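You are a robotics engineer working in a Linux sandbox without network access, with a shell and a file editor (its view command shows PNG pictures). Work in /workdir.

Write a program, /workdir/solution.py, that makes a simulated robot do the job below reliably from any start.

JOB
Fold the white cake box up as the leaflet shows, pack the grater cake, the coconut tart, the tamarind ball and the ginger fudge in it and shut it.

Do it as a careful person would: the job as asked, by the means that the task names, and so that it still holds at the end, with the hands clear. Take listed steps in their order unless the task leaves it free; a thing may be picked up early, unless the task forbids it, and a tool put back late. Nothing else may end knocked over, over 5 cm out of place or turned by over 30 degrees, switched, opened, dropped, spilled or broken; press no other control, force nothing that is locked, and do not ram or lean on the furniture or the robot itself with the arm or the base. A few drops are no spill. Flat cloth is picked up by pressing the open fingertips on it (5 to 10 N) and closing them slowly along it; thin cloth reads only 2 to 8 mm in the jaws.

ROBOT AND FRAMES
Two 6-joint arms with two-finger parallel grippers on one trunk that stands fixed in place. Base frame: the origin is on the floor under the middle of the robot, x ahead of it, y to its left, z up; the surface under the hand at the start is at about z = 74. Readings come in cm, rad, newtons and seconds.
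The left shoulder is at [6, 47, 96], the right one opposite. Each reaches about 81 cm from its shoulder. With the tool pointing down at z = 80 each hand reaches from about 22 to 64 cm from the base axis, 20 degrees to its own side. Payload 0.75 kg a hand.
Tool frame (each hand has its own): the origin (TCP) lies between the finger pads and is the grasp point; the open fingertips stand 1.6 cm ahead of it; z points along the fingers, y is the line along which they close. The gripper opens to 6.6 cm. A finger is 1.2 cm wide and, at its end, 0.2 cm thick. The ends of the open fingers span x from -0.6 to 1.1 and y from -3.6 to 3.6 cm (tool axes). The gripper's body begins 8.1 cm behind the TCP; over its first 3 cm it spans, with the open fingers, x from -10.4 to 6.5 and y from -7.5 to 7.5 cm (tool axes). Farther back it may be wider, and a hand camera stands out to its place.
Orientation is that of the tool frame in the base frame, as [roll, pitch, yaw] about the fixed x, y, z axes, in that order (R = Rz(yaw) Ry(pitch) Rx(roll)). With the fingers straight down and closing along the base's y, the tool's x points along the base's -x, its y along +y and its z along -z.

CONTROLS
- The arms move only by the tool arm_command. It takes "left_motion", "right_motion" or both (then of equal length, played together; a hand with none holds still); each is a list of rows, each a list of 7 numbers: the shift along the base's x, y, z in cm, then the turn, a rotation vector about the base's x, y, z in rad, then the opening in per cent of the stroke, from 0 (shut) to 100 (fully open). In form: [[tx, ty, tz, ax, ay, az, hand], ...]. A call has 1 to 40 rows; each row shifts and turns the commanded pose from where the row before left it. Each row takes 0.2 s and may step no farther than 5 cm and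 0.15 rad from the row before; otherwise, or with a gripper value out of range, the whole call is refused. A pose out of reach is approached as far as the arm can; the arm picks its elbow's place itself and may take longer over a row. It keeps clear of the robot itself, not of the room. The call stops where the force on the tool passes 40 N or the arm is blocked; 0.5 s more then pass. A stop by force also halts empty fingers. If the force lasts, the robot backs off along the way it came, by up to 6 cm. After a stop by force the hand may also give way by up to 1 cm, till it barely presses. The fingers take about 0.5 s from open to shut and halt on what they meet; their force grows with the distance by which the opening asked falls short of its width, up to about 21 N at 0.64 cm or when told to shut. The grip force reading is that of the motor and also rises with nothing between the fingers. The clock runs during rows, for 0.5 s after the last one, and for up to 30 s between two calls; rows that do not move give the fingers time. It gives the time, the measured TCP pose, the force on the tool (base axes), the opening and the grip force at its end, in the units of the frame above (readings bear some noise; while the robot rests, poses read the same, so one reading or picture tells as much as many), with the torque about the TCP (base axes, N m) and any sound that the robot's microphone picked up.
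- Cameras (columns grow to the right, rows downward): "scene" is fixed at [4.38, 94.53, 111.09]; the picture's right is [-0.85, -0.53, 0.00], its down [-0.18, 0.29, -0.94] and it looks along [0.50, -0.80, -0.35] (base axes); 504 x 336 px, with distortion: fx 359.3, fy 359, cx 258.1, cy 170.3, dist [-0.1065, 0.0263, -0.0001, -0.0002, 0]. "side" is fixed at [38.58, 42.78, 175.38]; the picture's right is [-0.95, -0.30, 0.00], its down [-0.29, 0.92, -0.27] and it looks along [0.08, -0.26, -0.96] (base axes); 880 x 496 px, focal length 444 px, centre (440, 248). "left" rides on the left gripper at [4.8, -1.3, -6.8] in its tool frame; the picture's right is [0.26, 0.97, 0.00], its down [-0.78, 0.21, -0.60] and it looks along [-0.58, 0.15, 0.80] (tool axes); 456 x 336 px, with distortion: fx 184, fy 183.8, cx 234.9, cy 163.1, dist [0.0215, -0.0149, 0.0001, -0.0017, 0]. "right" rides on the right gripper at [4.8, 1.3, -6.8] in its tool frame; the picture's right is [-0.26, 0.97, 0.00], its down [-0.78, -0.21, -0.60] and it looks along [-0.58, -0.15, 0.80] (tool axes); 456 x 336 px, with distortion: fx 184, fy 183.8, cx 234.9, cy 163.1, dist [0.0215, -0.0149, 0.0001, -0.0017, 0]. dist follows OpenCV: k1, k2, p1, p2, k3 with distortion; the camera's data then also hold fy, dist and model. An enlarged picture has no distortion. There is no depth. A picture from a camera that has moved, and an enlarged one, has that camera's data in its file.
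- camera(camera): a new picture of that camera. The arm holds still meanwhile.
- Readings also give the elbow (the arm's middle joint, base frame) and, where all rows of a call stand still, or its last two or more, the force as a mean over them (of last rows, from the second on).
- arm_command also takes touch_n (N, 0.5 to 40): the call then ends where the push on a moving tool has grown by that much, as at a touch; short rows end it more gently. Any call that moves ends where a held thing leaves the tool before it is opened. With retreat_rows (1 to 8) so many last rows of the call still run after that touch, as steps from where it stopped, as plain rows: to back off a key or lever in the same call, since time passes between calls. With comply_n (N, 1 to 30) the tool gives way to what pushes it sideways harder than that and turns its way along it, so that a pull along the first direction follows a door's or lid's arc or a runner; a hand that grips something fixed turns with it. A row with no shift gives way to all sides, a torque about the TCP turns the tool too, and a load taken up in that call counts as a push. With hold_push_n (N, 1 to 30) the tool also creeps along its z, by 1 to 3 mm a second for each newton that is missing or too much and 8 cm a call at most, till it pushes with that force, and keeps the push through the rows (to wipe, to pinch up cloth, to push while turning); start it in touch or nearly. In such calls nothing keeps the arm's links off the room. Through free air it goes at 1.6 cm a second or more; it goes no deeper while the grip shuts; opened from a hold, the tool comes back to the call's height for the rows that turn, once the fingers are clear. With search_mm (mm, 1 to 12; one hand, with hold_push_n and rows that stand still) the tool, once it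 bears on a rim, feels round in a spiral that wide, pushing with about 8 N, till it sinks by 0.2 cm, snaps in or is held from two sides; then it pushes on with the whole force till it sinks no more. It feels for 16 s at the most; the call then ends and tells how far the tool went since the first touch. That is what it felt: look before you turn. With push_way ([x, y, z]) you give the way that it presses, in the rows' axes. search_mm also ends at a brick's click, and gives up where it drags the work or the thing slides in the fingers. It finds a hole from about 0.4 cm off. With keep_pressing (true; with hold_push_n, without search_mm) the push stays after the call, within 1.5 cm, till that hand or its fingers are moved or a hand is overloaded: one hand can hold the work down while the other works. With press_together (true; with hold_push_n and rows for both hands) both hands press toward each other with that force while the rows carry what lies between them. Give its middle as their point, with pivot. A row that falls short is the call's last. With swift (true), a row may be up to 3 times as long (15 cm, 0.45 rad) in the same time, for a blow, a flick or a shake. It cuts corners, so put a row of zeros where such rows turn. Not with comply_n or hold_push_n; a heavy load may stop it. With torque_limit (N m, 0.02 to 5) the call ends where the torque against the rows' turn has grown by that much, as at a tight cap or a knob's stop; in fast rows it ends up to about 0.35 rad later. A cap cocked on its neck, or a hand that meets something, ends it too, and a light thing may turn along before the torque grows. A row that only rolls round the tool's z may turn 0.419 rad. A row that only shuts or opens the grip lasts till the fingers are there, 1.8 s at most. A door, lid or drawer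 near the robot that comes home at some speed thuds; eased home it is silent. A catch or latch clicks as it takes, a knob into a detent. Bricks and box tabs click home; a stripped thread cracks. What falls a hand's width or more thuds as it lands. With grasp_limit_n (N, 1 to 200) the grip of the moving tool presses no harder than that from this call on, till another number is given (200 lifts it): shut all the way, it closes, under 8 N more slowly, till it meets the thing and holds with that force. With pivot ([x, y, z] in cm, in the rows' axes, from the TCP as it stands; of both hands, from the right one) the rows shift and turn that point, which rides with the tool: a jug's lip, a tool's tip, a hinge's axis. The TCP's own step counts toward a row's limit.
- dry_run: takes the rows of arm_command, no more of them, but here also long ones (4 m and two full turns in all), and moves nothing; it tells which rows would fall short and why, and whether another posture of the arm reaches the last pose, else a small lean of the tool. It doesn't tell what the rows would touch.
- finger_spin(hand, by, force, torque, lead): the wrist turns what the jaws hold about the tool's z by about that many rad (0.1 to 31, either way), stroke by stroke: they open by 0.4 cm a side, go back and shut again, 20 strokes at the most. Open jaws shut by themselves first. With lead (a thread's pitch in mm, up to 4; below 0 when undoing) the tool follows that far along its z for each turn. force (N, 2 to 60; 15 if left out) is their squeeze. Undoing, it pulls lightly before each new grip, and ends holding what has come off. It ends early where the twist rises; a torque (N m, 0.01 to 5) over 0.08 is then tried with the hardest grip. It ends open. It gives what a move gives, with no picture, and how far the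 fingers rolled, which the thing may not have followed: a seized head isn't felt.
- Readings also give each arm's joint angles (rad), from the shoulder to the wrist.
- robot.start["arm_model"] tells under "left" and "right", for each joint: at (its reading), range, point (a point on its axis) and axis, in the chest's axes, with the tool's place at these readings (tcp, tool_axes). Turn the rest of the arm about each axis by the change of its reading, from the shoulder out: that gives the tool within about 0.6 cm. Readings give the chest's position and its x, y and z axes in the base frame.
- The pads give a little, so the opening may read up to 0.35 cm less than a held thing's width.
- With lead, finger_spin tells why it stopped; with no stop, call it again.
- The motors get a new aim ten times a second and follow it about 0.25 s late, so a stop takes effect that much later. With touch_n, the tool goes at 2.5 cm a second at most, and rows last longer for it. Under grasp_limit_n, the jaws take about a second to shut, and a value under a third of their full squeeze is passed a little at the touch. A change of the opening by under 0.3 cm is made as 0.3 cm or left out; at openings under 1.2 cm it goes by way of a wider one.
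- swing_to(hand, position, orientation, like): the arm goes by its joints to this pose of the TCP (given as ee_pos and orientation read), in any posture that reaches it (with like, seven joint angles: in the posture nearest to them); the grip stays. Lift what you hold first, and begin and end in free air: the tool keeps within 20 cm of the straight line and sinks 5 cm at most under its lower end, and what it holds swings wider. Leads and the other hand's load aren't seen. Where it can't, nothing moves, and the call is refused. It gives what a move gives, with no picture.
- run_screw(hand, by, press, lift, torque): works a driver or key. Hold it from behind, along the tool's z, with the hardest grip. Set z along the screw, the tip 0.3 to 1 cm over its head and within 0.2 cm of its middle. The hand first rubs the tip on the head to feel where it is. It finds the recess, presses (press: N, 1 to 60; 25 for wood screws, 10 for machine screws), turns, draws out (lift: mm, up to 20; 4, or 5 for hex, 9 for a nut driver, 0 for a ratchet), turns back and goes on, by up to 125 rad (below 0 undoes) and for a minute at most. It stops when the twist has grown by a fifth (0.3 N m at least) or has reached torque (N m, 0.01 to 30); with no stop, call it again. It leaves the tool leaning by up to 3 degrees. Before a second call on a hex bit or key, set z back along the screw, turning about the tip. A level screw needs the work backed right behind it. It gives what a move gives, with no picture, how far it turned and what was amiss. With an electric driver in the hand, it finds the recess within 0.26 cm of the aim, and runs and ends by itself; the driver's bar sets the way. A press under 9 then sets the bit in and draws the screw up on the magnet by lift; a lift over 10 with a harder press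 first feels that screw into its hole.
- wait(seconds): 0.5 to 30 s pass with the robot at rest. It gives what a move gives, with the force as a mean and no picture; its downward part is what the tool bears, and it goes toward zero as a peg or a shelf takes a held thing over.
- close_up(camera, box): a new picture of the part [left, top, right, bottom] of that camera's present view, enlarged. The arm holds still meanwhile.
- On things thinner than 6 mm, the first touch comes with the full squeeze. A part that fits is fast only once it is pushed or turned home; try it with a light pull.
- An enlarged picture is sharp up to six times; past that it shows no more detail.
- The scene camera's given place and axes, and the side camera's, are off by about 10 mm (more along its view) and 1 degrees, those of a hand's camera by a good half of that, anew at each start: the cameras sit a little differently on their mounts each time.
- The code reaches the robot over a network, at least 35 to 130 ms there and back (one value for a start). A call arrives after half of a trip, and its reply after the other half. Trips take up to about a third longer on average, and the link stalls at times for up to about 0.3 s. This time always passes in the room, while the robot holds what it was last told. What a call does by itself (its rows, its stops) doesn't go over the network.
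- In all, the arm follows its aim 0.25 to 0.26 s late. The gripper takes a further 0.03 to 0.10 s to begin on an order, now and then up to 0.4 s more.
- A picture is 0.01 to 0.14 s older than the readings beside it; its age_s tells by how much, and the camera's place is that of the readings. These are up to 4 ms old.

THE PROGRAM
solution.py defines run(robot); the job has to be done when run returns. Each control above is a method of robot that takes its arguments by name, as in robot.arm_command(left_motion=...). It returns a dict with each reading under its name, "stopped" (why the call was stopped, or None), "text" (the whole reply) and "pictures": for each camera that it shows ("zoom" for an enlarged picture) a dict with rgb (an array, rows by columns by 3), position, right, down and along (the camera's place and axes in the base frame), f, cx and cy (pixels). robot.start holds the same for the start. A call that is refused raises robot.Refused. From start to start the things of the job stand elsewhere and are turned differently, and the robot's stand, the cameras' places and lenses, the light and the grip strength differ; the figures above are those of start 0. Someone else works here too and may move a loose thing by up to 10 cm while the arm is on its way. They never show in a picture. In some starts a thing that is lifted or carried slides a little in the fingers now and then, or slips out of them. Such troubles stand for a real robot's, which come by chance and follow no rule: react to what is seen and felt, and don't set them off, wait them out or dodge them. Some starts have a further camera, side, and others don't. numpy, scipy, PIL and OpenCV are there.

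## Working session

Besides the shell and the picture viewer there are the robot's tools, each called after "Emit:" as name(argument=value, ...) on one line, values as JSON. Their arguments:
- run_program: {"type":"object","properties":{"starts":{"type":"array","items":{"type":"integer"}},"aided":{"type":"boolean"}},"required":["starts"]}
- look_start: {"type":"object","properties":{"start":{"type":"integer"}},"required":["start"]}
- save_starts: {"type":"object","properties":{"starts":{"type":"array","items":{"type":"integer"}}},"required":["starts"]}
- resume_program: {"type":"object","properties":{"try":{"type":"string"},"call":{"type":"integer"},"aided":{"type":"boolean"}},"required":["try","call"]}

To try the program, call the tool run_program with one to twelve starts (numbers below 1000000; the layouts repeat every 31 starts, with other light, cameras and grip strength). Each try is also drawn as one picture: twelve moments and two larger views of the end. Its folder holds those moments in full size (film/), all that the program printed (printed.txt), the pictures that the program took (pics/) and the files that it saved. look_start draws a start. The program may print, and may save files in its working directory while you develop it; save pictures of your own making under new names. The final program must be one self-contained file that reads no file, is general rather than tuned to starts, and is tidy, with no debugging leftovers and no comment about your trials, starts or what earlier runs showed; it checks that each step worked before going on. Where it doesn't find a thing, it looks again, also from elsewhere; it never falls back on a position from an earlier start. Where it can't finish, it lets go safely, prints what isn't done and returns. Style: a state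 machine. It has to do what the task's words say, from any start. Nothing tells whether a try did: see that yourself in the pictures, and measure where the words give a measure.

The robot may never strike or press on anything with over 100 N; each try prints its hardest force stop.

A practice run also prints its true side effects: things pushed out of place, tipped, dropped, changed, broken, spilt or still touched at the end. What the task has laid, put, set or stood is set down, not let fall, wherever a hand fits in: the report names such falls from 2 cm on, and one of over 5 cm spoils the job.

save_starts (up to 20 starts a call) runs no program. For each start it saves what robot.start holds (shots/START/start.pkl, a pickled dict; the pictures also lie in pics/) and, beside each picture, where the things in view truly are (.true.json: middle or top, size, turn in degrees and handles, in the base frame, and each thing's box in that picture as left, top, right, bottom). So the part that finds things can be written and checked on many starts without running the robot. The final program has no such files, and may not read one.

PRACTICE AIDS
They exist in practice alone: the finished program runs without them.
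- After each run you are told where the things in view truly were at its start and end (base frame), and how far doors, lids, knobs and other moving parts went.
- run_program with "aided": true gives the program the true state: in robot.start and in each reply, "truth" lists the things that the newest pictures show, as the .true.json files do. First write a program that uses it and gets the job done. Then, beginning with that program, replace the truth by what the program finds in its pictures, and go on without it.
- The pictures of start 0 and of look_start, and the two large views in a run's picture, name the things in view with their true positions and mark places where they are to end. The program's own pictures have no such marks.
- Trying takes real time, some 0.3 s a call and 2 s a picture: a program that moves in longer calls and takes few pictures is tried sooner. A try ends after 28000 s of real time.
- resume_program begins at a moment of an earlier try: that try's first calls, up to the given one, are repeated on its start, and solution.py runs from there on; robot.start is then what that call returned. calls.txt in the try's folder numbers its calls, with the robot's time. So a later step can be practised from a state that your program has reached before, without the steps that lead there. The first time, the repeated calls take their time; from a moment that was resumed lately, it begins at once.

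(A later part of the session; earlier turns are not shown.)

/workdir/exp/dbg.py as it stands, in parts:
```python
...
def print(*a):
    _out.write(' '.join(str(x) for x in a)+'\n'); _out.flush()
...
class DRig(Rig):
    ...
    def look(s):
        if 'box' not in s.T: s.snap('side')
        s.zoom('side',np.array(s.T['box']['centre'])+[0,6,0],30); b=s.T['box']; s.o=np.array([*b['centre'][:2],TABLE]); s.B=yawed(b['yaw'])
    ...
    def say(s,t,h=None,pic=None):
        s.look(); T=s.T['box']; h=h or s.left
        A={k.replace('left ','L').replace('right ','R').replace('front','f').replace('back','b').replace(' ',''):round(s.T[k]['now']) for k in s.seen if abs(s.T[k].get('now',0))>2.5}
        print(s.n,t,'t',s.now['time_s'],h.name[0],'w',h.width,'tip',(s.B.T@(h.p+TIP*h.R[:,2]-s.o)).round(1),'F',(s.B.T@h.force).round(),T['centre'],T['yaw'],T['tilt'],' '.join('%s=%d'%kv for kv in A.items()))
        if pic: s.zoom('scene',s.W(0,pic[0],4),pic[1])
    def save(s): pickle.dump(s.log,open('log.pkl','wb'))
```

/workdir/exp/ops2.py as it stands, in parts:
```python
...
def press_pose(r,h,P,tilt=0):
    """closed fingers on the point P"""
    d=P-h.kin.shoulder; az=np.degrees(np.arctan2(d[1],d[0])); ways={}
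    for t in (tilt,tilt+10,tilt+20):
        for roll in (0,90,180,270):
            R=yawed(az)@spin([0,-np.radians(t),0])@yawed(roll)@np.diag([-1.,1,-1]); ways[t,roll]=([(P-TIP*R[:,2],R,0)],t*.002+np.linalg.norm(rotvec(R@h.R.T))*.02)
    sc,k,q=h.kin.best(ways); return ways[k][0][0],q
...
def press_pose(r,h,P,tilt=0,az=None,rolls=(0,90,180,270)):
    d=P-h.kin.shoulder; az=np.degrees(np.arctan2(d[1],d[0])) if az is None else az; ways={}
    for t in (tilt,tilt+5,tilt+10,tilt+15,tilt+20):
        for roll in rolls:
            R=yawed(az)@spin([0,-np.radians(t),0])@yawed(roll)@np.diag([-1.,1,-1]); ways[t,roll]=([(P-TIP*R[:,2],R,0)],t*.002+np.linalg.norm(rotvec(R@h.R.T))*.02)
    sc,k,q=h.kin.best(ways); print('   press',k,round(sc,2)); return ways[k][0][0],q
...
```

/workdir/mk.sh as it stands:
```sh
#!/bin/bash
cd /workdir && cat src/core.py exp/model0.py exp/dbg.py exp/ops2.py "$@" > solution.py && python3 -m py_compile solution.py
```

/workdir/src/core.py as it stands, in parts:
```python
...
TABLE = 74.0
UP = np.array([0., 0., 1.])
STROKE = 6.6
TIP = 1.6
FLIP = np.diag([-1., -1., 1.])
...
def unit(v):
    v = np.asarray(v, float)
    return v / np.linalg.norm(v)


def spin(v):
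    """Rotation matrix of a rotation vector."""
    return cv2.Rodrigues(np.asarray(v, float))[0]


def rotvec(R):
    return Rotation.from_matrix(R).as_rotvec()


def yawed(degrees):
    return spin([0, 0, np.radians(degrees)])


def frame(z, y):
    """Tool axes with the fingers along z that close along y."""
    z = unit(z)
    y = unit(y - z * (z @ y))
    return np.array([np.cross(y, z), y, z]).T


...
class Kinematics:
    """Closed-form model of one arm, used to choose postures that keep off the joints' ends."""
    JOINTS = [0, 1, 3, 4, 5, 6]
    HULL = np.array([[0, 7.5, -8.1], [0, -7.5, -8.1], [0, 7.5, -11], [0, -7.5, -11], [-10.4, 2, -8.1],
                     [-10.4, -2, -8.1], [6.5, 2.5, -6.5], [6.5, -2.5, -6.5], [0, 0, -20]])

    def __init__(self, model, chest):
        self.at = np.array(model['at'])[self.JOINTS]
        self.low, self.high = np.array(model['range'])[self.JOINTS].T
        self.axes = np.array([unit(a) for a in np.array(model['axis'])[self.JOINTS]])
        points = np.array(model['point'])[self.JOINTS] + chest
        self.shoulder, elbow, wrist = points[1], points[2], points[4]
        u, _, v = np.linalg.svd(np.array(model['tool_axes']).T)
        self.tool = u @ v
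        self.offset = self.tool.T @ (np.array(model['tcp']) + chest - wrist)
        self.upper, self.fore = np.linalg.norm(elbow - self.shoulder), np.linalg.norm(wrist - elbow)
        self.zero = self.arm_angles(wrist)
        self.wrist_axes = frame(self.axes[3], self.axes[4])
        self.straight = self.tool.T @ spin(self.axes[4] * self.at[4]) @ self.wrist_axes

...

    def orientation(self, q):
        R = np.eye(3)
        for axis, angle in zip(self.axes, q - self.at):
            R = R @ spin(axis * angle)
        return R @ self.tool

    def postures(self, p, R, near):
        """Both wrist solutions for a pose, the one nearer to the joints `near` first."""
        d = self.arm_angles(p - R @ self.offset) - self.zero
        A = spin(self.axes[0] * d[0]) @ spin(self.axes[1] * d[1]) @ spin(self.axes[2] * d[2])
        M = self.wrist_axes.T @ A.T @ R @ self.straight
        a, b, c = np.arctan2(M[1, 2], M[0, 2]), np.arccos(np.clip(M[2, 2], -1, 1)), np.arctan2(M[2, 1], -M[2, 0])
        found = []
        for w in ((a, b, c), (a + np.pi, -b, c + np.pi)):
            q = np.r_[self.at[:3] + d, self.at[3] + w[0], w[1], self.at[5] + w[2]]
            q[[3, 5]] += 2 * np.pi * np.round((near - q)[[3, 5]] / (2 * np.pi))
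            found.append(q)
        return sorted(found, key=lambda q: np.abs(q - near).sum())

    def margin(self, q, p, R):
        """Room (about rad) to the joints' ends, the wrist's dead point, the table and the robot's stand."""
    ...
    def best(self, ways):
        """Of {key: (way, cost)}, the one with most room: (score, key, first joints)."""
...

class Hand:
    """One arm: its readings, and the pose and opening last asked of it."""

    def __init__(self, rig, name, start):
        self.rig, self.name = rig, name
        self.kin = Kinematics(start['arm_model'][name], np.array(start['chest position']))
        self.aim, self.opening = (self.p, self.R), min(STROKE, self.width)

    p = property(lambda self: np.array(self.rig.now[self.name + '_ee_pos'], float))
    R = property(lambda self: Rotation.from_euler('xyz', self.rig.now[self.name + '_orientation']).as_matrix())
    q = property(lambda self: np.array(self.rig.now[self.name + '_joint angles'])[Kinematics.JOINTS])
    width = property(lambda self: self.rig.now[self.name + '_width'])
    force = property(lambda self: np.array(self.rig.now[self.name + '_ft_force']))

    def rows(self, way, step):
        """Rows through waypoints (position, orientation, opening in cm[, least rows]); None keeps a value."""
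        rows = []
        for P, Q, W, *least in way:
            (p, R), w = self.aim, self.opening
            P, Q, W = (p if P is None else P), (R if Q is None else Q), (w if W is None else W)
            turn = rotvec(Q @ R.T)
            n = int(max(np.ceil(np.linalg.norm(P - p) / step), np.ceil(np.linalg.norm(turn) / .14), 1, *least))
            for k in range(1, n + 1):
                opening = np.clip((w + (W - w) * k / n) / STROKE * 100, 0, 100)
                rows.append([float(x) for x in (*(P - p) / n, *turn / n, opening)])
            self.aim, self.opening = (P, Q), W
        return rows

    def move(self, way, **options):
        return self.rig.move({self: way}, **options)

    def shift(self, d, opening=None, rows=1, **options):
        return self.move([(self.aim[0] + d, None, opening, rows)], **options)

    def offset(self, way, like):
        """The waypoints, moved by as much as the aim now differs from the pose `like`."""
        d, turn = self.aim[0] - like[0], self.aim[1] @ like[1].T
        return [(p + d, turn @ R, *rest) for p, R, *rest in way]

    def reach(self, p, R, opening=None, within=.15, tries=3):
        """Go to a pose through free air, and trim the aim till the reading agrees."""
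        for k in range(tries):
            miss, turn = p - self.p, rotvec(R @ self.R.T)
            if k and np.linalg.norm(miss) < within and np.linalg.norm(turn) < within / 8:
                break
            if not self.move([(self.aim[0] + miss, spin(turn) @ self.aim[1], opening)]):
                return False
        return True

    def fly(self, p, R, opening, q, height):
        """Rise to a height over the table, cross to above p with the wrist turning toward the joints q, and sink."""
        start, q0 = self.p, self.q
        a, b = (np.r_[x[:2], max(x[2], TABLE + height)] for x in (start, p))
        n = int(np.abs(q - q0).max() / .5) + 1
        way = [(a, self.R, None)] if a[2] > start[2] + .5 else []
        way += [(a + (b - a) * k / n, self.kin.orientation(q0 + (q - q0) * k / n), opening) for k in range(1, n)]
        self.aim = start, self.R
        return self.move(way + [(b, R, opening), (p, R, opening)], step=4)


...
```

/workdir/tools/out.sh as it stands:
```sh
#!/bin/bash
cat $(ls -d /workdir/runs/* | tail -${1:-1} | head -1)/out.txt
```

Emit:
run_program(starts=[0,14,3])

```text
start 0: the program ran to its end; ended at 169 s after 96 calls; force stops 0; side effects: none; picture: runs/055_start0/film.png
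truly, at the start (base frame, cm): white cake box middle [41.0, 19.8, 74.1], turned 17.0 degrees; grater cake middle [45.0, -8.2, 75.5], turned -69.0 degrees; white cake box inside top [41.0, 19.9, 74.3], turned 17.0 degrees; coconut tart middle [47.3, -15.9, 75.4], turned -73.0 degrees; tamarind ball middle [53.0, -5.7, 75.7], turned -73.0 degrees; ginger fudge middle [55.4, -13.4, 75.4], turned 7.0 degrees; white cake box left side middle [30.9, 16.7, 74.1], turned to 0.0 degrees (shut 90.0, open 0.0); white cake box left front ear middle [34.1, 5.9, 74.1], turned to -0.0 degrees (shut 90.0, open 0.0); white cake box front wall middle [44.2, 9.1, 74.1], turned to -0.0 degrees (shut 90.0, open 0.0); white cake box wall top middle [45.0, 6.4, 74.1], turned to -0.0 degrees (shut 90.0, open 0.0); white cake box left back ear middle [27.7, 27.3, 74.1], turned to 0.0 degrees (shut 90.0, open 0.0); cooling tray middle [50.2, -10.8, 74.6], turned -73.0 degrees; white cake box inner wall middle [45.8, 3.8, 74.1], turned to 0.0 degrees (shut 90.0, open 0.0); white cake box back wall middle [37.9, 30.4, 74.1], turned to -0.0 degrees (shut 90.0, open 0.0); white cake box right side middle [51.2, 22.8, 74.1], turned to 0.0 degrees (shut 90.0, open 0.0); white cake box right front ear middle [54.4, 12.0, 74.1], turned to -0.0 degrees (shut 90.0, open 0.0)
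truly, at the end (base frame, cm): white cake box middle [41.0, 19.8, 74.1], turned 17.0 degrees; grater cake middle [45.0, -8.2, 75.5], turned -69.0 degrees; white cake box inside top [41.0, 19.9, 74.3], turned 17.0 degrees; coconut tart middle [47.3, -15.9, 75.4], turned -73.0 degrees; tamarind ball middle [53.0, -5.7, 75.7], turned -73.0 degrees; ginger fudge middle [55.4, -13.4, 75.4], turned 7.0 degrees; white cake box back wall middle [37.9, 30.4, 74.1], turned to -0.0 degrees (shut 90.0, open 0.0); white cake box left lid wing middle [25.5, 38.1, 74.1], turned to 0.0 degrees (shut 90.0, open 0.0); white cake box lid middle [34.8, 40.6, 74.1], turned to 0.0 degrees (shut 90.0, open 0.0); white cake box left back ear middle [27.7, 27.3, 74.1], turned to 0.0 degrees (shut 90.0, open 0.0); white cake box right lid wing middle [43.9, 43.6, 74.1], turned to 0.0 degrees (shut 90.0, open 0.0); white cake box right back ear middle [48.0, 33.4, 74.1], turned to 0.0 degrees (shut 90.0, open 0.0); white cake box lid flap middle [31.9, 50.3, 74.1], turned to 0.0 degrees (shut 90.0, open 0.0); white cake box left side middle [30.9, 16.7, 74.1], turned to 0.0 degrees (shut 90.0, open 0.0); white cake box right side middle [51.2, 22.8, 74.1], turned to 0.0 degrees (shut 90.0, open 0.0); cooling tray middle [50.2, -10.8, 74.6], turned -73.0 degrees
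truly, parts that move: white cake box left side turns from 90 (shut) to 0 (open) degrees: 0 at the start, 0 to 0 on the way, 0 at the end; white cake box left front ear turns from 90 (shut) to 0 (open) degrees: -0 at the start, -0 to -0 on the way, -0 at the end; white cake box front wall turns from 90 (shut) to 0 (open) degrees: -0 at the start, -0 to -0 on the way, -0 at the end; white cake box wall top turns from 90 (shut) to 0 (open) degrees: -0 at the start, -0 to -0 on the way, -0 at the end; white cake box left back ear turns from 90 (shut) to 0 (open) degrees: 0 at the start, 0 to 0 on the way, 0 at the end; white cake box inner wall turns from 90 (shut) to 0 (open) degrees: 0 at the start, 0 to 0 on the way, 0 at the end; white cake box back wall turns from 90 (shut) to 0 (open) degrees: -0 at the start, -0 to -0 on the way, -0 at the end; white cake box right side turns from 90 (shut) to 0 (open) degrees: 0 at the start, 0 to 0 on the way, 0 at the end

start 14: the program ran to its end; ended at 176 s after 96 calls; force stops 0; side effects: none; picture: runs/055_start14/film.png
truly, at the start (base frame, cm): white cake box middle [55.5, 33.6, 74.1], turned 9.0 degrees; grater cake middle [49.6, -5.7, 75.5], turned -141.0 degrees; white cake box inside top [55.5, 33.7, 74.3], turned 9.0 degrees; coconut tart middle [43.1, -10.4, 75.4], turned -145.0 degrees; tamarind ball middle [54.4, -12.6, 75.7], turned -145.0 degrees; ginger fudge middle [47.9, -17.2, 75.4], turned -65.0 degrees; cooling tray middle [48.8, -11.5, 74.6], turned -145.0 degrees; white cake box left front ear middle [46.8, 20.8, 74.1], turned to -0.0 degrees (shut 90.0, open 0.0); white cake box left side middle [45.0, 31.9, 74.1], turned to 0.0 degrees (shut 90.0, open 0.0);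 white cake box inner wall middle [58.2, 17.1, 74.1], turned to 0.0 degrees (shut 90.0, open 0.0); white cake box wall top middle [57.7, 19.8, 74.1], turned to -0.0 degrees (shut 90.0, open 0.0); white cake box front wall middle [57.3, 22.6, 74.1], turned to -0.0 degrees (shut 90.0, open 0.0); white cake box left back ear middle [43.3, 42.8, 74.1], turned to 0.0 degrees (shut 90.0, open 0.0)
truly, at the end (base frame, cm): white cake box middle [55.5, 33.6, 74.1], turned 9.0 degrees; grater cake middle [49.6, -5.7, 75.5], turned -141.0 degrees; white cake box inside top [55.5, 33.7, 74.3], turned 9.0 degrees; coconut tart middle [43.1, -10.4, 75.4], turned -145.0 degrees; tamarind ball middle [54.4, -12.6, 75.7], turned -145.0 degrees; ginger fudge middle [47.9, -17.2, 75.4], turned -65.0 degrees; white cake box left side middle [45.0, 31.9, 74.1], turned to 0.0 degrees (shut 90.0, open 0.0); white cake box left back ear middle [43.3, 42.8, 74.1], turned to 0.0 degrees (shut 90.0, open 0.0); white cake box left front ear middle [46.8, 20.8, 74.1], turned to -0.0 degrees (shut 90.0, open 0.0); cooling tray middle [48.8, -11.5, 74.6], turned -145.0 degrees; white cake box left lid wing middle [42.5, 53.8, 74.1], turned to 0.0 degrees (shut 90.0, open 0.0); white cake box back wall middle [53.8, 44.5, 74.1], turned to -0.0 degrees (shut 90.0, open 0.0); white cake box front wall middle [57.3, 22.6, 74.1], turned to -0.0 degrees (shut 90.0, open 0.0); white cake box wall top middle [57.7, 19.8, 74.1], turned to -0.0 degrees (shut 90.0, open 0.0); white cake box lid middle [52.1, 55.0, 74.1], turned to 0.0 degrees (shut 90.0, open 0.0); white cake box inner wall middle [58.2, 17.1, 74.1], turned to 0.0 degrees (shut 90.0, open 0.0)
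truly, parts that move: white cake box left front ear turns from 90 (shut) to 0 (open) degrees: -0 at the start, -0 to -0 on the way, -0 at the end; white cake box left side turns from 90 (shut) to 0 (open) degrees: 0 at the start, 0 to 0 on the way, 0 at the end; white cake box inner wall turns from 90 (shut) to 0 (open) degrees: 0 at the start, 0 to 0 on the way, 0 at the end; white cake box wall top turns from 90 (shut) to 0 (open) degrees: -0 at the start, -0 to -0 on the way, -0 at the end; white cake box front wall turns from 90 (shut) to 0 (open) degrees: -0 at the start, -0 to -0 on the way, -0 at the end; white cake box left back ear turns from 90 (shut) to 0 (open) degrees: 0 at the start, 0 to 0 on the way, 0 at the end; white cake box right front ear turns from 90 (shut) to 0 (open) degrees: -0 at the start, -0 to -0 on the way, -0 at the end; white cake box left lid wing turns from 90 (shut) to 0 (open) degrees: 0 at the start, 0 to 0 on the way, 0 at the end

start 3: the program ran to its end; ended at 173 s after 96 calls; force stops 0; side effects: none; picture: runs/055_start3/film.png
truly, at the start (base frame, cm): white cake box middle [51.9, 30.7, 74.1], turned -27.0 degrees; grater cake middle [50.8, 1.3, 75.5], turned -138.0 degrees; white cake box inside top [52.0, 30.8, 74.3], turned -27.0 degrees; coconut tart middle [44.5, -3.6, 75.4], turned -142.0 degrees; tamarind ball middle [56.0, -5.3, 75.7], turned -142.0 degrees; ginger fudge middle [49.7, -10.2, 75.4], turned -62.0 degrees; white cake box left front ear middle [37.4, 25.5, 74.1], turned to -0.0 degrees (shut 90.0, open 0.0); white cake box inner wall middle [44.3, 15.8, 74.1], turned to 0.0 degrees (shut 90.0, open 0.0); white cake box wall top middle [45.6, 18.3, 74.1], turned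 to -0.0 degrees (shut 90.0, open 0.0); white cake box front wall middle [46.8, 20.8, 74.1], turned to -0.0 degrees (shut 90.0, open 0.0); cooling tray middle [50.2, -4.5, 74.6], turned -142.0 degrees; white cake box left side middle [42.5, 35.5, 74.1], turned to 0.0 degrees (shut 90.0, open 0.0); white cake box right front ear middle [56.2, 15.8, 74.1], turned to -0.0 degrees (shut 90.0, open 0.0); white cake box right side middle [61.4, 25.8, 74.1], turned to 0.0 degrees (shut 90.0, open 0.0); white cake box left back ear middle [47.6, 45.3, 74.1], turned to 0.0 degrees (shut 90.0, open 0.0); white cake box back wall middle [57.0, 40.5, 74.1], turned to -0.0 degrees (shut 90.0, open 0.0)
truly, at the end (base frame, cm): white cake box middle [51.9, 30.7, 74.1], turned -27.0 degrees; grater cake middle [50.8, 1.3, 75.5], turned -138.0 degrees; white cake box inside top [52.0, 30.8, 74.3], turned -27.0 degrees; coconut tart middle [44.5, -3.6, 75.4], turned -142.0 degrees; tamarind ball middle [56.0, -5.3, 75.7], turned -142.0 degrees; ginger fudge middle [49.7, -10.2, 75.4], turned -62.0 degrees; white cake box left front ear middle [37.4, 25.5, 74.1], turned to -0.0 degrees (shut 90.0, open 0.0); white cake box left side middle [42.5, 35.5, 74.1], turned to 0.0 degrees (shut 90.0, open 0.0); white cake box left back ear middle [47.6, 45.3, 74.1], turned to 0.0 degrees (shut 90.0, open 0.0); white cake box front wall middle [46.8, 20.8, 74.1], turned to -0.0 degrees (shut 90.0, open 0.0); white cake box wall top middle [45.6, 18.3, 74.1], turned to -0.0 degrees (shut 90.0, open 0.0); white cake box inner wall middle [44.3, 15.8, 74.1], turned to 0.0 degrees (shut 90.0, open 0.0); cooling tray middle [50.2, -4.5, 74.6], turned -142.0 degrees; white cake box back wall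 middle [57.0, 40.5, 74.1], turned to -0.0 degrees (shut 90.0, open 0.0); white cake box right front ear middle [56.2, 15.8, 74.1], turned to -0.0 degrees (shut 90.0, open 0.0); white cake box left lid wing middle [53.5, 54.6, 74.1], turned to 0.0 degrees (shut 90.0, open 0.0)
truly, parts that move: white cake box left front ear turns from 90 (shut) to 0 (open) degrees: -0 at the start, -0 to -0 on the way, -0 at the end; white cake box inner wall turns from 90 (shut) to 0 (open) degrees: 0 at the start, 0 to 0 on the way, 0 at the end; white cake box wall top turns from 90 (shut) to 0 (open) degrees: -0 at the start, -0 to -0 on the way, -0 at the end; white cake box front wall turns from 90 (shut) to 0 (open) degrees: -0 at the start, -0 to -0 on the way, -0 at the end; white cake box left side turns from 90 (shut) to 0 (open) degrees: 0 at the start, 0 to 0 on the way, 0 at the end; white cake box right front ear turns from 90 (shut) to 0 (open) degrees: -0 at the start, -0 to -0 on the way, -0 at the end; white cake box right side turns from 90 (shut) to 0 (open) degrees: 0 at the start, 0 to 0 on the way, 0 at the end; white cake box left back ear turns from 90 (shut) to 0 (open) degrees: 0 at the start, 0 to 0 on the way, 0 at the end
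```

```bash
cd /workdir; cat > tools/cal.py <<'EOF'
import sys,glob,pickle; sys.path.insert(0,'/workdir/tools')
from plan1 import *
np.set_printoptions(precision=1,suppress=True,linewidth=200)
for run in sorted(glob.glob('/workdir/runs/*'))[-3:]:
    D,M,ch=pickle.load(open(run+'/cal.pkl','rb')); print(run)
    for g in range(4):
        d=[x for x in D[g*22:g*22+22] if x[1]]; K=Kinematics(M[d[0][0]],np.array(ch))
        E=np.array([K.postures(x[4],x[5],x[3])[0]-K.postures(x[6],x[7],x[3])[0] for x in d])*1000; S=np.array([x[3]-x[2] for x in d])*1000
        o=[]
        for j in range(6):
            a,b=E[S[:,j]>4,j],E[S[:,j]<-4,j]; o.append('%5.1f±%4.1f/%5.1f±%4.1f'%(a.mean(),a.std(),b.mean(),b.std()))
        print(d[0][0][0],len(d),' | '.join(o))
EOF
python3 tools/cal.py 2>&1 | grep -v Warn
```

```text
/workdir/runs/055_start0
r 22  -1.9± 1.4/ -9.3± 2.2 |  11.1± 4.6/-36.3± 3.7 |   7.2± 6.0/-17.4± 8.8 |  27.1±12.5/ 16.7± 4.2 |   7.3± 6.3/ -8.9± 5.5 | -10.3± 6.3/-25.3±14.1
r 22  11.5± 2.8/  2.1± 1.2 |  50.4± 4.5/ 14.9±11.5 |  14.7± 8.2/ -1.2± 6.7 |   0.4± 4.3/-11.1± 7.1 |  -9.2± 5.5/-23.2± 8.0 |  17.1± 7.5/ 10.9±10.2
l 22   3.2± 3.9/ -3.7± 3.1 |   8.8± 2.2/-24.2± 3.3 |   1.0± 3.1/-20.4± 2.9 |   3.3± 5.5/ -5.3± 7.4 |  15.6± 3.5/  4.4± 5.1 |   9.2± 7.5/ -2.4± 7.0
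l 22  12.4± 3.4/  4.0± 3.6 |   3.0± 2.7/-21.1± 8.7 |   3.2± 2.7/-13.3± 4.0 |  -1.5± 4.1/-10.9± 4.1 |  10.6± 4.5/  1.9± 5.7 |  21.0± 5.6/  9.5± 5.9
/workdir/runs/055_start14
r 22  -1.5± 2.1/ -7.3± 2.1 |   9.3± 4.7/-36.3± 3.0 |   7.2± 4.8/-16.2±10.5 |  23.6± 8.1/ 15.0± 3.9 |   4.3± 6.8/ -9.7± 4.2 |  -9.4± 6.3/-17.8± 9.9
r 22   9.7± 4.4/  3.4± 2.6 |  52.0± 4.7/ 15.4± 6.1 |  11.0± 9.4/ -5.5± 5.4 |  -5.4± 6.6/-13.7± 9.0 |  -6.2± 3.6/-16.8± 8.7 |  13.2± 6.7/ 11.8±13.5
l 22   8.8± 3.5/  2.1± 4.4 |   6.9± 2.9/-23.5± 4.0 |   3.3± 4.3/-14.3± 3.6 |  -4.4± 7.2/-14.7± 7.3 |   9.0± 3.4/  0.9± 4.7 |  17.0±10.4/  5.8± 9.0
l 22  11.5± 3.4/  3.7± 3.9 |  -0.7± 3.4/-24.4± 9.0 |  11.5± 3.3/ -6.9± 4.5 |   0.5± 2.9/ -8.0± 3.9 |   5.1± 5.3/ -4.3± 5.9 |  16.0± 4.2/  3.6± 7.2
/workdir/runs/055_start3
r 22  -1.5± 1.0/ -7.4± 2.1 |  10.6± 5.3/-36.7± 4.1 |   4.7± 6.0/-19.0±11.8 |  23.0±10.9/ 13.5± 4.1 |   9.9± 8.8/ -7.0± 3.9 |  -7.6± 5.4/-20.9±11.0
r 22  10.4± 2.1/  3.1± 2.2 |  52.2± 4.1/ 15.9± 5.8 |  10.9± 6.3/ -6.2± 6.7 |  -3.2± 4.9/-14.0± 8.5 |  -4.0± 6.1/-19.6± 5.0 |  13.2± 5.6/  9.2±11.4
l 22   3.6± 3.6/ -1.9± 3.0 |   8.7± 3.3/-28.1± 4.0 |  -0.4± 3.5/-21.6± 6.6 |   1.9± 5.1/ -7.8± 7.4 |  16.8± 6.0/  5.2± 7.2 |   9.3± 7.8/  1.0± 6.5
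l 22   7.7± 3.6/  2.2± 4.1 |  13.0± 2.2/-15.2± 9.7 |  -4.3± 3.8/-19.5± 2.5 |  -3.4± 5.5/ -7.3± 3.5 |  17.3± 3.8/  6.2± 6.2 |   6.5± 5.9/  1.9± 7.4
```

```bash
cd /workdir; cp src/core.py exp/core_old.py; python3 - <<'EOF'
s=open('src/core.py').read()
a=s.index("    def orientation(self, q):"); b=s.index("    def postures(")
s=s[:a]+'''    def orientation(self, q):
        R = np.eye(3)
        for axis, angle in zip(self.axes, q - self.at):
            R = R @ spin(axis * angle)
        return R @ self.tool

    def lag(self, q, p, sense):
        """Shift and turn by which friction keeps the tool at p behind its command when the joints move so."""
        R, origin, shift, turn = np.eye(3), np.zeros(3), np.zeros(3), np.zeros(3)
        joints = []
        for axis, point, angle in zip(self.axes, self.points, q - self.at):
            joints.append((R @ axis, R @ point + origin))
            R = R @ spin(axis * angle)
            origin = joints[-1][1] - R @ point
        friction = self.FRICTION * [1, np.linalg.norm((joints[4][1] - self.shoulder)[:2]) / 45, 1, 1, 1, 1]
        for (axis, point), angle in zip(joints, friction * sense):
            shift, turn = shift + angle * np.cross(axis, p - point), turn + angle * axis
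        return shift, turn

'''+s[b:]
s=s.replace("    JOINTS = [0, 1, 3, 4, 5, 6]\n","    JOINTS = [0, 1, 3, 4, 5, 6]\n    FRICTION = np.array([.003, .0175, .009, .004, .005, .004])\n")
s=s.replace("        points = np.array(model['point'])[self.JOINTS] + chest\n        self.shoulder, elbow, wrist = points[1], points[2], points[4]","        self.points = np.array(model['point'])[self.JOINTS] + chest\n        self.shoulder, elbow, wrist = self.points[[1, 2, 4]]")
a=s.index("class Hand:")
s=s[:a]+'''class Hand:
    """One arm: its readings, the opening last asked of it and the way in which each joint last moved."""

    def __init__(self, rig, name, start):
        self.rig, self.name = rig, name
        self.kin = Kinematics(start['arm_model'][name], np.array(start['chest position']))
        self.opening, self.sense = min(STROKE, self.width), np.zeros(6)

    p = property(lambda self: np.array(self.rig.now[self.name + '_ee_pos'], float))
    R = property(lambda self: Rotation.from_euler('xyz', self.rig.now[self.name + '_orientation']).as_matrix())
    q = property(lambda self: np.array(self.rig.now[self.name + '_joint angles'])[Kinematics.JOINTS])
    tip = property(lambda self: self.p + TIP * self.R[:, 2])
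    width = property(lambda self: self.rig.now[self.name + '_width'])
    force = property(lambda self: np.array(self.rig.now[self.name + '_ft_force']))

    def poses(self, way, step):
        """Short steps from here through waypoints (position, orientation, opening[, least rows]); None keeps a value."""
        p, R, w = self.p, self.R, self.opening
        yield p, R, w
        for P, Q, W, *least in way:
            P, Q, W = (p if P is None else P), (R if Q is None else Q), (w if W is None else W)
            turn = rotvec(Q @ R.T)
            n = int(max(np.ceil(np.linalg.norm(P - p) / step), np.ceil(np.linalg.norm(turn) / .13), 1, *least))
            for k in np.arange(1, n + 1) / n:
                yield p + (P - p) * k, spin(turn * k) @ R, w + (W - w) * k
            p, R, w = P, Q, W

    def rows(self, way, step):
        """Rows for a way, each ahead of the wanted pose by what the joints' friction takes."""
        rows, q, last = [], self.q, None
        for p, R, w in self.poses(way, step):
            q, before = self.kin.postures(p, R, q)[0], q
            if last:
                self.sense = np.clip(self.sense + (q - before) / .0015, -1, 1)
            shift, turn = self.kin.lag(q, p, self.sense)
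            aim = p + shift, spin(turn) @ R
            if last:
                shift, turn = aim[0] - last[0], rotvec(aim[1] @ last[1].T)
                n = int(max(np.linalg.norm(shift) / 4.9, np.linalg.norm(turn) / .149)) + 1
                rows += [[float(x) for x in (*shift / n, *turn / n, np.clip(w / STROKE * 100, 0, 100))]] * n
            last, self.opening = aim, w
        return rows

    def move(self, way, **options):
        return self.rig.move({self: way}, **options)

    def shift(self, d, opening=None, rows=1, **options):
        return self.move([(self.p + d, None, opening, rows)], **options)

    def grip(self, opening, rows=4, **options):
        return self.move([(None, None, opening, rows)], **options)

    def press(self, force, rows=8, way=-UP, **options):
        return self.move([(None, None, None, rows)], hold_push_n=force, push_way=[float(x) for x in way], **options)

    def reach(self, p, R, opening=None, within=.2):
        """Go to a pose through free air, and trim till the reading agrees."""
        for _ in range(3):
            if np.linalg.norm(p - self.p) < within and np.linalg.norm(rotvec(R @ self.R.T)) < within / 6:
                break
            if not self.move([(p, R, opening, 2)]):
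                return False
        return True

    def fly(self, p, R, opening, q, height):
        """Rise to a height over the table, cross to above p with the wrist turning toward the joints q, and sink."""
        start, q0 = self.p, self.q
        a, b = (np.r_[x[:2], max(x[2], TABLE + height)] for x in (start, p))
        n = int(np.abs(q - q0).max() / .5) + 1
        way = [(a, self.R, None)] if a[2] > start[2] + .5 else []
        way += [(a + (b - a) * k / n, self.kin.orientation(q0 + (q - q0) * k / n), opening) for k in range(1, n)]
        return self.move(way + [(b, R, opening), (p, R, opening)], step=3.5)


class Rig:
    """The robot with its latest readings."""

    def __init__(self, robot, start):
        self.robot, self.now = robot, dict(robot.start)
        self.left, self.right = Hand(self, 'left', start), Hand(self, 'right', start)

    def call(self, control, **arguments):
        reply = getattr(self.robot, control)(**arguments)
        self.now.update(reply)
        return reply

    def move(self, ways, step=2., **options):
        """Play the hands' ways together; False if the call was stopped or fell short."""
        rows = {hand: hand.rows(way, step) for hand, way in ways.items()}
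        before = {hand: hand.q for hand in ways}
        n = max(map(len, rows.values()))
        for own in rows.values():
            own += [[0.] * 6 + own[-1][6:]] * (n - len(own))
        for k in range(0, n, 40):
            reply = self.call('arm_command', **{h.name + '_motion': r[k:k + 40] for h, r in rows.items()}, **options)
            done = not reply['stopped'] and 'out of reach' not in reply['text']
            if not done:
                break
        if not done or 'hold_push_n' in options:
            for hand, q in before.items():
                hand.sense = np.clip(hand.sense + (hand.q - q) / .003, -1, 1) * done
        return done
'''
open('src/core.py','w').write(s)
EOF
cat > exp/e33.py <<'EOF'
def run(robot):
    r=DRig(robot); rng=np.random.default_rng(1)
    for h,c,tl in ((r.right,[38,8,88],30),(r.left,[45,25,88],15)):
        if h is r.left: r.right.shift(np.array([-5,-25,5.]))
        c=np.array(c,float); w,q=press_pose(r,h,c,tl); h.fly(*w,q,16); R0=w[1]; E=[]; G=[]
        if h is r.right: r.left.fly(np.array([35,40,100.]),r.left.R,6,r.left.q,20)
        for k in range(14):
            d=rng.normal(size=3); a=rng.normal(size=3)*.12; p,R=w[0]+unit(d)*rng.uniform(1,4),spin(a)@R0
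            h.move([(p,R,0,int(rng.choice([2,5,10])))]); E.append(np.r_[h.p-p,rotvec(h.R@R.T)*57]); h.move([(p,R,0,2)]); G.append(np.r_[h.p-p,rotvec(h.R@R.T)*57])
        print(h.name,'rms',np.sqrt((np.array(E)**2).mean(0)),'max',np.abs(E).max(0),'trim rms',np.sqrt((np.array(G)**2).mean(0)),'max',np.abs(G).max(0))
EOF
./mk.sh exp/e33.py
```

```text
(no output)
```

Emit:
run_program(starts=[14], aided=true)

```text
start 14: the program ran to its end; ended at 91 s after 60 calls; force stops 0; side effects: none; picture: runs/056_start14/film.png
truly, at the start (base frame, cm): white cake box middle [55.5, 33.6, 74.1], turned 9.0 degrees; grater cake middle [49.6, -5.7, 75.5], turned -141.0 degrees; white cake box inside top [55.5, 33.7, 74.3], turned 9.0 degrees; coconut tart middle [43.1, -10.4, 75.4], turned -145.0 degrees; tamarind ball middle [54.4, -12.6, 75.7], turned -145.0 degrees; ginger fudge middle [47.9, -17.2, 75.4], turned -65.0 degrees; cooling tray middle [48.8, -11.5, 74.6], turned -145.0 degrees; white cake box left front ear middle [46.8, 20.8, 74.1], turned to -0.0 degrees (shut 90.0, open 0.0); white cake box left side middle [45.0, 31.9, 74.1], turned to 0.0 degrees (shut 90.0, open 0.0); white cake box inner wall middle [58.2, 17.1, 74.1], turned to 0.0 degrees (shut 90.0, open 0.0); white cake box wall top middle [57.7, 19.8, 74.1], turned to -0.0 degrees (shut 90.0, open 0.0); white cake box front wall middle [57.3, 22.6, 74.1], turned to -0.0 degrees (shut 90.0, open 0.0); white cake box left back ear middle [43.3, 42.8, 74.1], turned to 0.0 degrees (shut 90.0, open 0.0)
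truly, at the end (base frame, cm): white cake box middle [55.5, 33.6, 74.1], turned 9.0 degrees; grater cake middle [49.6, -5.7, 75.5], turned -141.0 degrees; white cake box inside top [55.5, 33.7, 74.3], turned 9.0 degrees; coconut tart middle [43.1, -10.4, 75.4], turned -145.0 degrees; tamarind ball middle [54.4, -12.6, 75.7], turned -145.0 degrees; ginger fudge middle [47.9, -17.2, 75.4], turned -65.0 degrees; white cake box left front ear middle [46.8, 20.8, 74.1], turned to -0.0 degrees (shut 90.0, open 0.0); white cake box left side middle [45.0, 31.9, 74.1], turned to 0.0 degrees (shut 90.0, open 0.0); white cake box front wall middle [57.3, 22.6, 74.1], turned to -0.0 degrees (shut 90.0, open 0.0); white cake box wall top middle [57.7, 19.8, 74.1], turned to -0.0 degrees (shut 90.0, open 0.0); white cake box left back ear middle [43.3, 42.8, 74.1], turned to 0.0 degrees (shut 90.0, open 0.0); white cake box inner wall middle [58.2, 17.1, 74.1], turned to 0.0 degrees (shut 90.0, open 0.0); white cake box back wall middle [53.8, 44.5, 74.1], turned to -0.0 degrees (shut 90.0, open 0.0); white cake box right front ear middle [67.8, 24.1, 74.1], turned to -0.0 degrees (shut 90.0, open 0.0); white cake box right side middle [66.0, 35.2, 74.1], turned to 0.0 degrees (shut 90.0, open 0.0); cooling tray middle [48.8, -11.5, 74.6], turned -145.0 degrees
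truly, parts that move: white cake box left front ear turns from 90 (shut) to 0 (open) degrees: -0 at the start, -0 to -0 on the way, -0 at the end; white cake box left side turns from 90 (shut) to 0 (open) degrees: 0 at the start, 0 to 0 on the way, 0 at the end; white cake box inner wall turns from 90 (shut) to 0 (open) degrees: 0 at the start, 0 to 0 on the way, 0 at the end; white cake box wall top turns from 90 (shut) to 0 (open) degrees: -0 at the start, -0 to -0 on the way, -0 at the end; white cake box front wall turns from 90 (shut) to 0 (open) degrees: -0 at the start, -0 to -0 on the way, -0 at the end; white cake box left back ear turns from 90 (shut) to 0 (open) degrees: 0 at the start, 0 to 0 on the way, 0 at the end; white cake box right front ear turns from 90 (shut) to 0 (open) degrees: -0 at the start, -0 to -0 on the way, -0 at the end; white cake box right side turns from 90 (shut) to 0 (open) degrees: 0 at the start, 0 to 0 on the way, 0 at the end
```

```bash
cd /workdir; tools/out.sh
```

```text
   press (30, 270) 0.18
  ! 3 right an: row 3 (row 3: the arm is stretched; short by 0.4 cm and 0.017 rad)
  ! 4 right an: row 1 (row 1: the arm is stretched; short by 0.9 cm and 0.017 rad)
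right rms [0.11 0.12 0.35 0.58 0.3  0.35] max [0.25 0.25 1.03 1.39 0.54 0.57] trim rms [0.1  0.12 0.25 0.21 0.25 0.2 ] max [0.18 0.23 0.87 0.38 0.46 0.38]
   press (15, 0) 0.21
left rms [0.13 0.1  0.18 0.25 0.36 0.33] max [0.27 0.24 0.31 0.47 0.73 0.79] trim rms [0.08 0.12 0.11 0.19 0.22 0.19] max [0.16 0.27 0.25 0.38 0.41 0.42]
```

```bash
cd /workdir; cp exp/ops2.py exp/ops2_old.py; cat > exp/ops2.py <<'EOF'

DOWN=[0,0,-1]
class Edge:
    """hand poses at a flap that lies toward -x of the axes A, with its hinge through H"""
    def __init__(s,H,A,sway=0,flip=False): s.H,s.A,s.sway,s.flip=H,A,sway,flip
    def axes(s,lean):
        t,g=np.radians([lean,s.sway]); n=s.A@[np.cos(t),0,np.sin(t)]; R=frame(s.A@[np.cos(g)*np.sin(t),np.sin(g),-np.cos(g)*np.cos(t)],n)
        return (R@FLIP if s.flip else R),n
    def tip(s,out,z,lean,w,rows=1):
        R,n=s.axes(lean); return (s.H+s.A@[-out,0,z]+n*w/2-TIP*R[:,2],R,w,rows)
    def pinch(s,angle,r,w=0,z=.15,rows=1):
        R,n=s.axes(90-angle); a=np.radians(angle); return (s.H+s.A@[-r*np.cos(a),0,z+r*np.sin(a)]-TIP*R[:,2],R,w,rows)
    def where(s,h):
        n=h.R[:,1]*np.sign(h.R[:,1]@s.A[:,0]); v=s.A.T@(h.p-n*h.width/2+TIP*h.R[:,2]-s.H); return (v*[-1,1,1]).round(1)
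def choose(h,H,A,way,sways=(0,-10,10,-20,20,-30,30)):
    E={(g,f):Edge(H,A,g,f) for g in sways for f in (False,True)}
    sc,k,q=h.kin.best({k:(way(e),abs(k[0])*.003) for k,e in E.items()})
    print('   plan',h.name,k,round(sc,2),q.round(1)); return E[k],q
def above(w,d): return (w[0]+d*UP,)+tuple(w[1:3])
def byaw(r): return np.degrees(np.arctan2(r.B[1,0],r.B[0,0]))
def tipz(h): return h.tip[2]-TABLE
def away(h,d=12): h.shift(d*UP)
def press_pose(r,h,P,tilt=0,az=None,rolls=(0,90,180,270)):
    d=P-h.kin.shoulder; az=np.degrees(np.arctan2(d[1],d[0])) if az is None else az; ways={}
    for t in (tilt,tilt+5,tilt+10,tilt+15,tilt+20):
        for roll in rolls:
            R=yawed(az)@spin([0,-np.radians(t),0])@yawed(roll)@np.diag([-1.,1,-1]); ways[t,roll]=([(P-TIP*R[:,2],R,0)],t*.002+np.linalg.norm(rotvec(R@h.R.T))*.02)
    sc,k,q=h.kin.best(ways); print('   press',k,round(sc,2)); return ways[k][0][0],q
def hold(r,h,P,F=12,tilt=0,height=10,**k):
    w,q=press_pose(r,h,P,tilt,**k); h.fly(*above(w,4),q,height); h.reach(*above(w,1.2),within=.3)
    h.press(F,keep_pressing=True); r.say('hold',h)
def drag(r,X,Y,d):
    h=r.left; w,q=press_pose(r,h,r.W(X,Y,.3)); h.fly(*above(w,3),q,8); h.reach(*above(w,1),within=.4)
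    h.press(5,6); goal=h.p[:2]+d
    for j in range(3):
        d=goal-h.p[:2]
        if np.linalg.norm(d)>.4: h.shift(np.r_[d,0],rows=int(np.linalg.norm(d)/1.2)+2,hold_push_n=5,push_way=DOWN)
    h.shift(6*UP); r.say('drag')
def place(r,c,yaw,pts=((0,-16.5),(0,31.8)),tol=(.8,3)):
    A=yawed(yaw)
    for k in range(6):
        r.look(); err=[(np.r_[c,74]+A@[*p,0]-r.W(*p,0))[:2] for p in pts]
        w=[np.linalg.norm(err[0])/tol[0],abs(err[1]@A[:2,0])/tol[1]]; i=int(np.argmax(w))
        if w[i]<1: break
        drag(r,*pts[i],err[i])
def park(r):
    h=r.right; R=np.diag([-1.,1,-1]); p=np.array([32,-15,95.]); h.fly(p,R,STROKE,h.kin.postures(p,R,np.array([0,0,0,0,1,0.]))[0],12)
def lift_lid(r,X=0,top=58,over=1.5,lean=20,N=4):
    h=r.left; r.look(); L=20.24
    e,q=choose(h,r.W(X,13.59,0),r.B@yawed(270),lambda e:[e.tip(L+1,0,lean,STROKE),e.tip(L*.57,L*.82,lean,STROKE)],sways=(0,))
    h.fly(*e.tip(L+1,4,lean,STROKE)[:3],q,10); h.reach(*e.tip(L+.8,.8,lean,STROKE)[:3]); h.press(1,4)
    h.shift(e.A@[.8+over,0,0],rows=12,hold_push_n=1,push_way=DOWN); print('   edge',e.where(h),h.force)
    a=0
    for t in (4,9,16,25,35,47,top):
        d=e.A@[np.cos(np.radians(a))-np.cos(np.radians(t)),0,np.sin(np.radians(t))-np.sin(np.radians(a))]*L
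        u=e.A@[np.cos(np.radians(a+t)/2),0,-np.sin(np.radians(a+t)/2)]
        h.shift(d,rows=5,hold_push_n=N,push_way=[float(x) for x in u]); a=t
    r.say('%d %s'%(t,e.where(h))); h.shift(e.A@[-6,0,-4],rows=5); h.shift(e.A@[-4,0,0],rows=2); r.say('off')
def grab_front(r,he,lean=40,X=0):
    h=r.right; r.look(); z=max(.9,he-2.6); out=4.97-(he-z)*np.tan(np.radians(lean))+.3
    way=lambda e:[e.tip(out+3,z,lean,STROKE),e.tip(out,z,lean,STROKE),e.tip(out-.4,z+1,lean,0,8),e.tip(out,z+7,lean,0)]
    e,q=choose(h,r.W(X,-13.9,0),r.B@yawed(90),way); w=way(e)
    h.fly(*above(w[0],2),q,10); h.reach(*w[0][:3],within=.3); h.reach(*w[1][:3],within=.3); r.say('under %s'%e.where(h),h)
    h.move([w[2]]); r.say('shut %s'%e.where(h),h)
def raise_to(r,z):
    h=r.right; d=z-tipz(h); h.shift(d*UP,rows=int(abs(d))+2); r.say('ramp',h)
def catch(r,d,H,Yf,L,he,lean=25,D=3,top=140,drop=False,dwell=10,sways=(0,-10,10,-20,20,-30,30),z0=.15,push=3):
    h=r.left; r.look(); A=r.B@yawed(d); t=np.radians(lean); gap=.6; P=r.o+A@[-H,Yf,0]
    u,z=L-D*np.sin(t)+gap*np.cos(t),max(.6,he-D*np.cos(t)-gap*np.sin(t)); rr=L-D; a0=90-lean
    def way(g,g1,f):
        e=Edge(P,A,g,f); w=[e.tip(u+5*np.sin(t)+.7,z+5*np.cos(t),lean,STROKE),e.tip(u+.7,z,lean,STROKE),e.tip(u,z,lean,STROKE),e.pinch(a0,rr,z=z0+.2,rows=12)]
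        return w+[Edge(P,A,np.interp(a,(a0,105),(g,g1)),f).pinch(a,rr,z=z0+.2) for a in np.linspace(a0,top,13)[1:]]
    sc,k,q=h.kin.best({(g,g1,f):(way(g,g1,f),abs(g)*.002+abs(g-g1)*.003) for g in sways for g1 in {g,0} for f in (0,1)}); print('   plan',k,round(sc,2),q.round(1)); w=way(*k); e=Edge(P,A)
    h.fly(*w[0][:3],q,12); h.move([w[1],w[2]]); h.reach(*w[2][:3],within=.2); r.say('ready %s'%e.where(h))
    w=w[3:]; ways={h:w[:1]}
    if drop: g=r.right; ways[g]=[(g.p-(tipz(g)-2)*UP,None,None,12)]
    r.move(ways); r.say('shut %s'%e.where(h))
    h.move(w[1:]+[(None,None,None,dwell)],hold_push_n=push,push_way=DOWN); r.say('rolled %s'%e.where(h),pic=(H*(d==270),20))
    h.move(w[-2:2:-1]); r.say('back'); h.grip(3,3); h.shift(-6*h.R[:,2],rows=3); r.say('free')
def ear(r,side,end,a0=0,rr=3,top=138):
    h=r.left; r.look(); H=r.W(side*8.15,end*8.33,.15); d0=r.B@[0,end,0]
    def way(lean,g0,g1,f):
        t=np.radians(lean); u=r.B@[side*np.sin(t),0,np.cos(t)]
        def pose(a,s,w,rows=1):
            g=np.radians(np.interp(a,(20,90),(g0,g1))); d=spin(u*np.radians(a)*side*end)@d0; R=frame(-u*np.cos(g)+d*np.sin(g),np.cross(u,d)); R=R@FLIP if f else R
            return (H+u*s+d*rr-TIP*R[:,2],R,w,rows)
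        return [pose(a0-4,8,4.5),pose(a0-4,2.2,4.5),pose(a0,2.2,0,6)]+[pose(a,2.2,0) for a in np.linspace(a0,top,13)[1:]]
    sc,k,q=h.kin.best({(l,*g,f):(way(l,*g,f),abs(g[0])*.002+abs(g[1]-g[0])*.002+(17-l)*.006) for l in (17,11,6) for g in ((0,0),(15,15),(-15,-15),(15,-15),(-15,15),(15,0),(-15,0)) for f in (0,1)}); print('   plan ear',k,round(sc,2),q.round(1)); w=way(*k)
    h.fly(*w[0][:3],q,12); h.reach(*w[1][:3],within=.25); r.say('straddle')
    w=w[2:]; h.move(w+[(None,None,None,10)]); r.say('rolled',pic=(0,18))
    h.move(w[-2:6:-1]); h.grip(2.5,3); h.shift(6*UP,rows=3); r.say('free')
def let_go(h,back=4,up=10):
    h.grip(4,3); h.shift(-back*h.R[:,2],rows=3); h.shift(up*UP)
def carry(r,c,yaw,side=-1,Y=4,lean=14):
    h=r.left; r.look(); t=np.radians(lean)
    def pose(o,B,s,w,f,rows=1):
        u=B@[side*np.sin(t),0,np.cos(t)]; R=frame(-u,B@[np.cos(t),0,-side*np.sin(t)]); R=R@FLIP if f else R
        return (o+B@[side*8.15,Y,.15]+u*s-TIP*R[:,2],R,w,rows)
    way=lambda f:[pose(r.o,r.B,8,4.5,f),pose(r.o,r.B,2,4.5,f),pose(r.o,r.B,2,0,f,6),pose(np.r_[c,TABLE],yawed(yaw),2,0,f,10)]
    sc,k,q=h.kin.best({f:(way(f),0) for f in (0,1)}); print('   carry',k,round(sc,2)); w=way(k)
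    h.fly(*w[0][:3],q,12); h.reach(*w[1][:3],within=.3); h.move(w[2:]); h.reach(*w[3][:3],within=.3)
    h.grip(3,3); h.shift(-7*h.R[:,2]); r.say('carried')
def chain(phi,dl,s):
    """(Y,z) of a point s along the inner wall's outer face"""
    p=np.array([-8.65,.15])
    for a,l in ((phi,4.91),(phi+dl,.68),(phi+2*dl,s)):
        a=np.radians(a); p=p+l*np.array([-np.cos(a),np.sin(a)])
    return p+.15*np.array([-np.sin(a),-np.cos(a)])
def upper(e,Yz,lean,w,rows=1):
    R,n=e.axes(lean); return (e.H+e.A@[Yz[0],0,Yz[1]]-n*w/2-TIP*R[:,2],R,w,rows)
def where_up(e,h):
    n=h.R[:,1]*np.sign(h.R[:,1]@e.A[:,0]); return (e.A.T@(h.p+n*h.width/2+TIP*h.R[:,2]-e.H)).round(1)
EOF
cat > exp/e32.py <<'EOF'
def run(robot):
    r=DRig(robot); r.look(); h=r.right; h.opening=0; r.left.opening=0
    r.left.press(14,4,keep_pressing=True); L=30; b=np.array([0,.4])
    def way(e):
        return [upper(e,(-20.3,3),40,0),upper(e,(-20.3,.9),40,0)]+[upper(e,chain(p,np.interp(p,(0,80),(6,22)),3.4),np.interp(p,(20,70),(40,L)),0,2) for p in (5,15,30,45,60,70,80)]+[upper(e,chain(84,d,s)+b,L,w,4) for d,s,w in ((32,3.3,5),(45,3.2,6),(58,3,6),(70,2.8,5.5),(72,2.6,3))]
    e,q=choose(h,r.W(-1.5,0,0),r.B@yawed(90),way); w=way(e)
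    h.fly(*w[0][:3],q,10); h.reach(*w[1][:3],within=.3); h.press(1,5); r.say('down %s'%where_up(e,h),h)
    h.shift(e.A@[2.4,0,0],rows=10,hold_push_n=1,push_way=DOWN); r.say('in %s'%where_up(e,h),h)
    j=2
    for i in (4,8,10,11,12,13):
        h.move(w[j:i+1]); j=i+1; r.say('%d %s'%(i,where_up(e,h)),h,pic=(-6,12) if i>9 else None)
    r.save()
EOF
./mk.sh exp/e32.py
```

```text
(no output)
```

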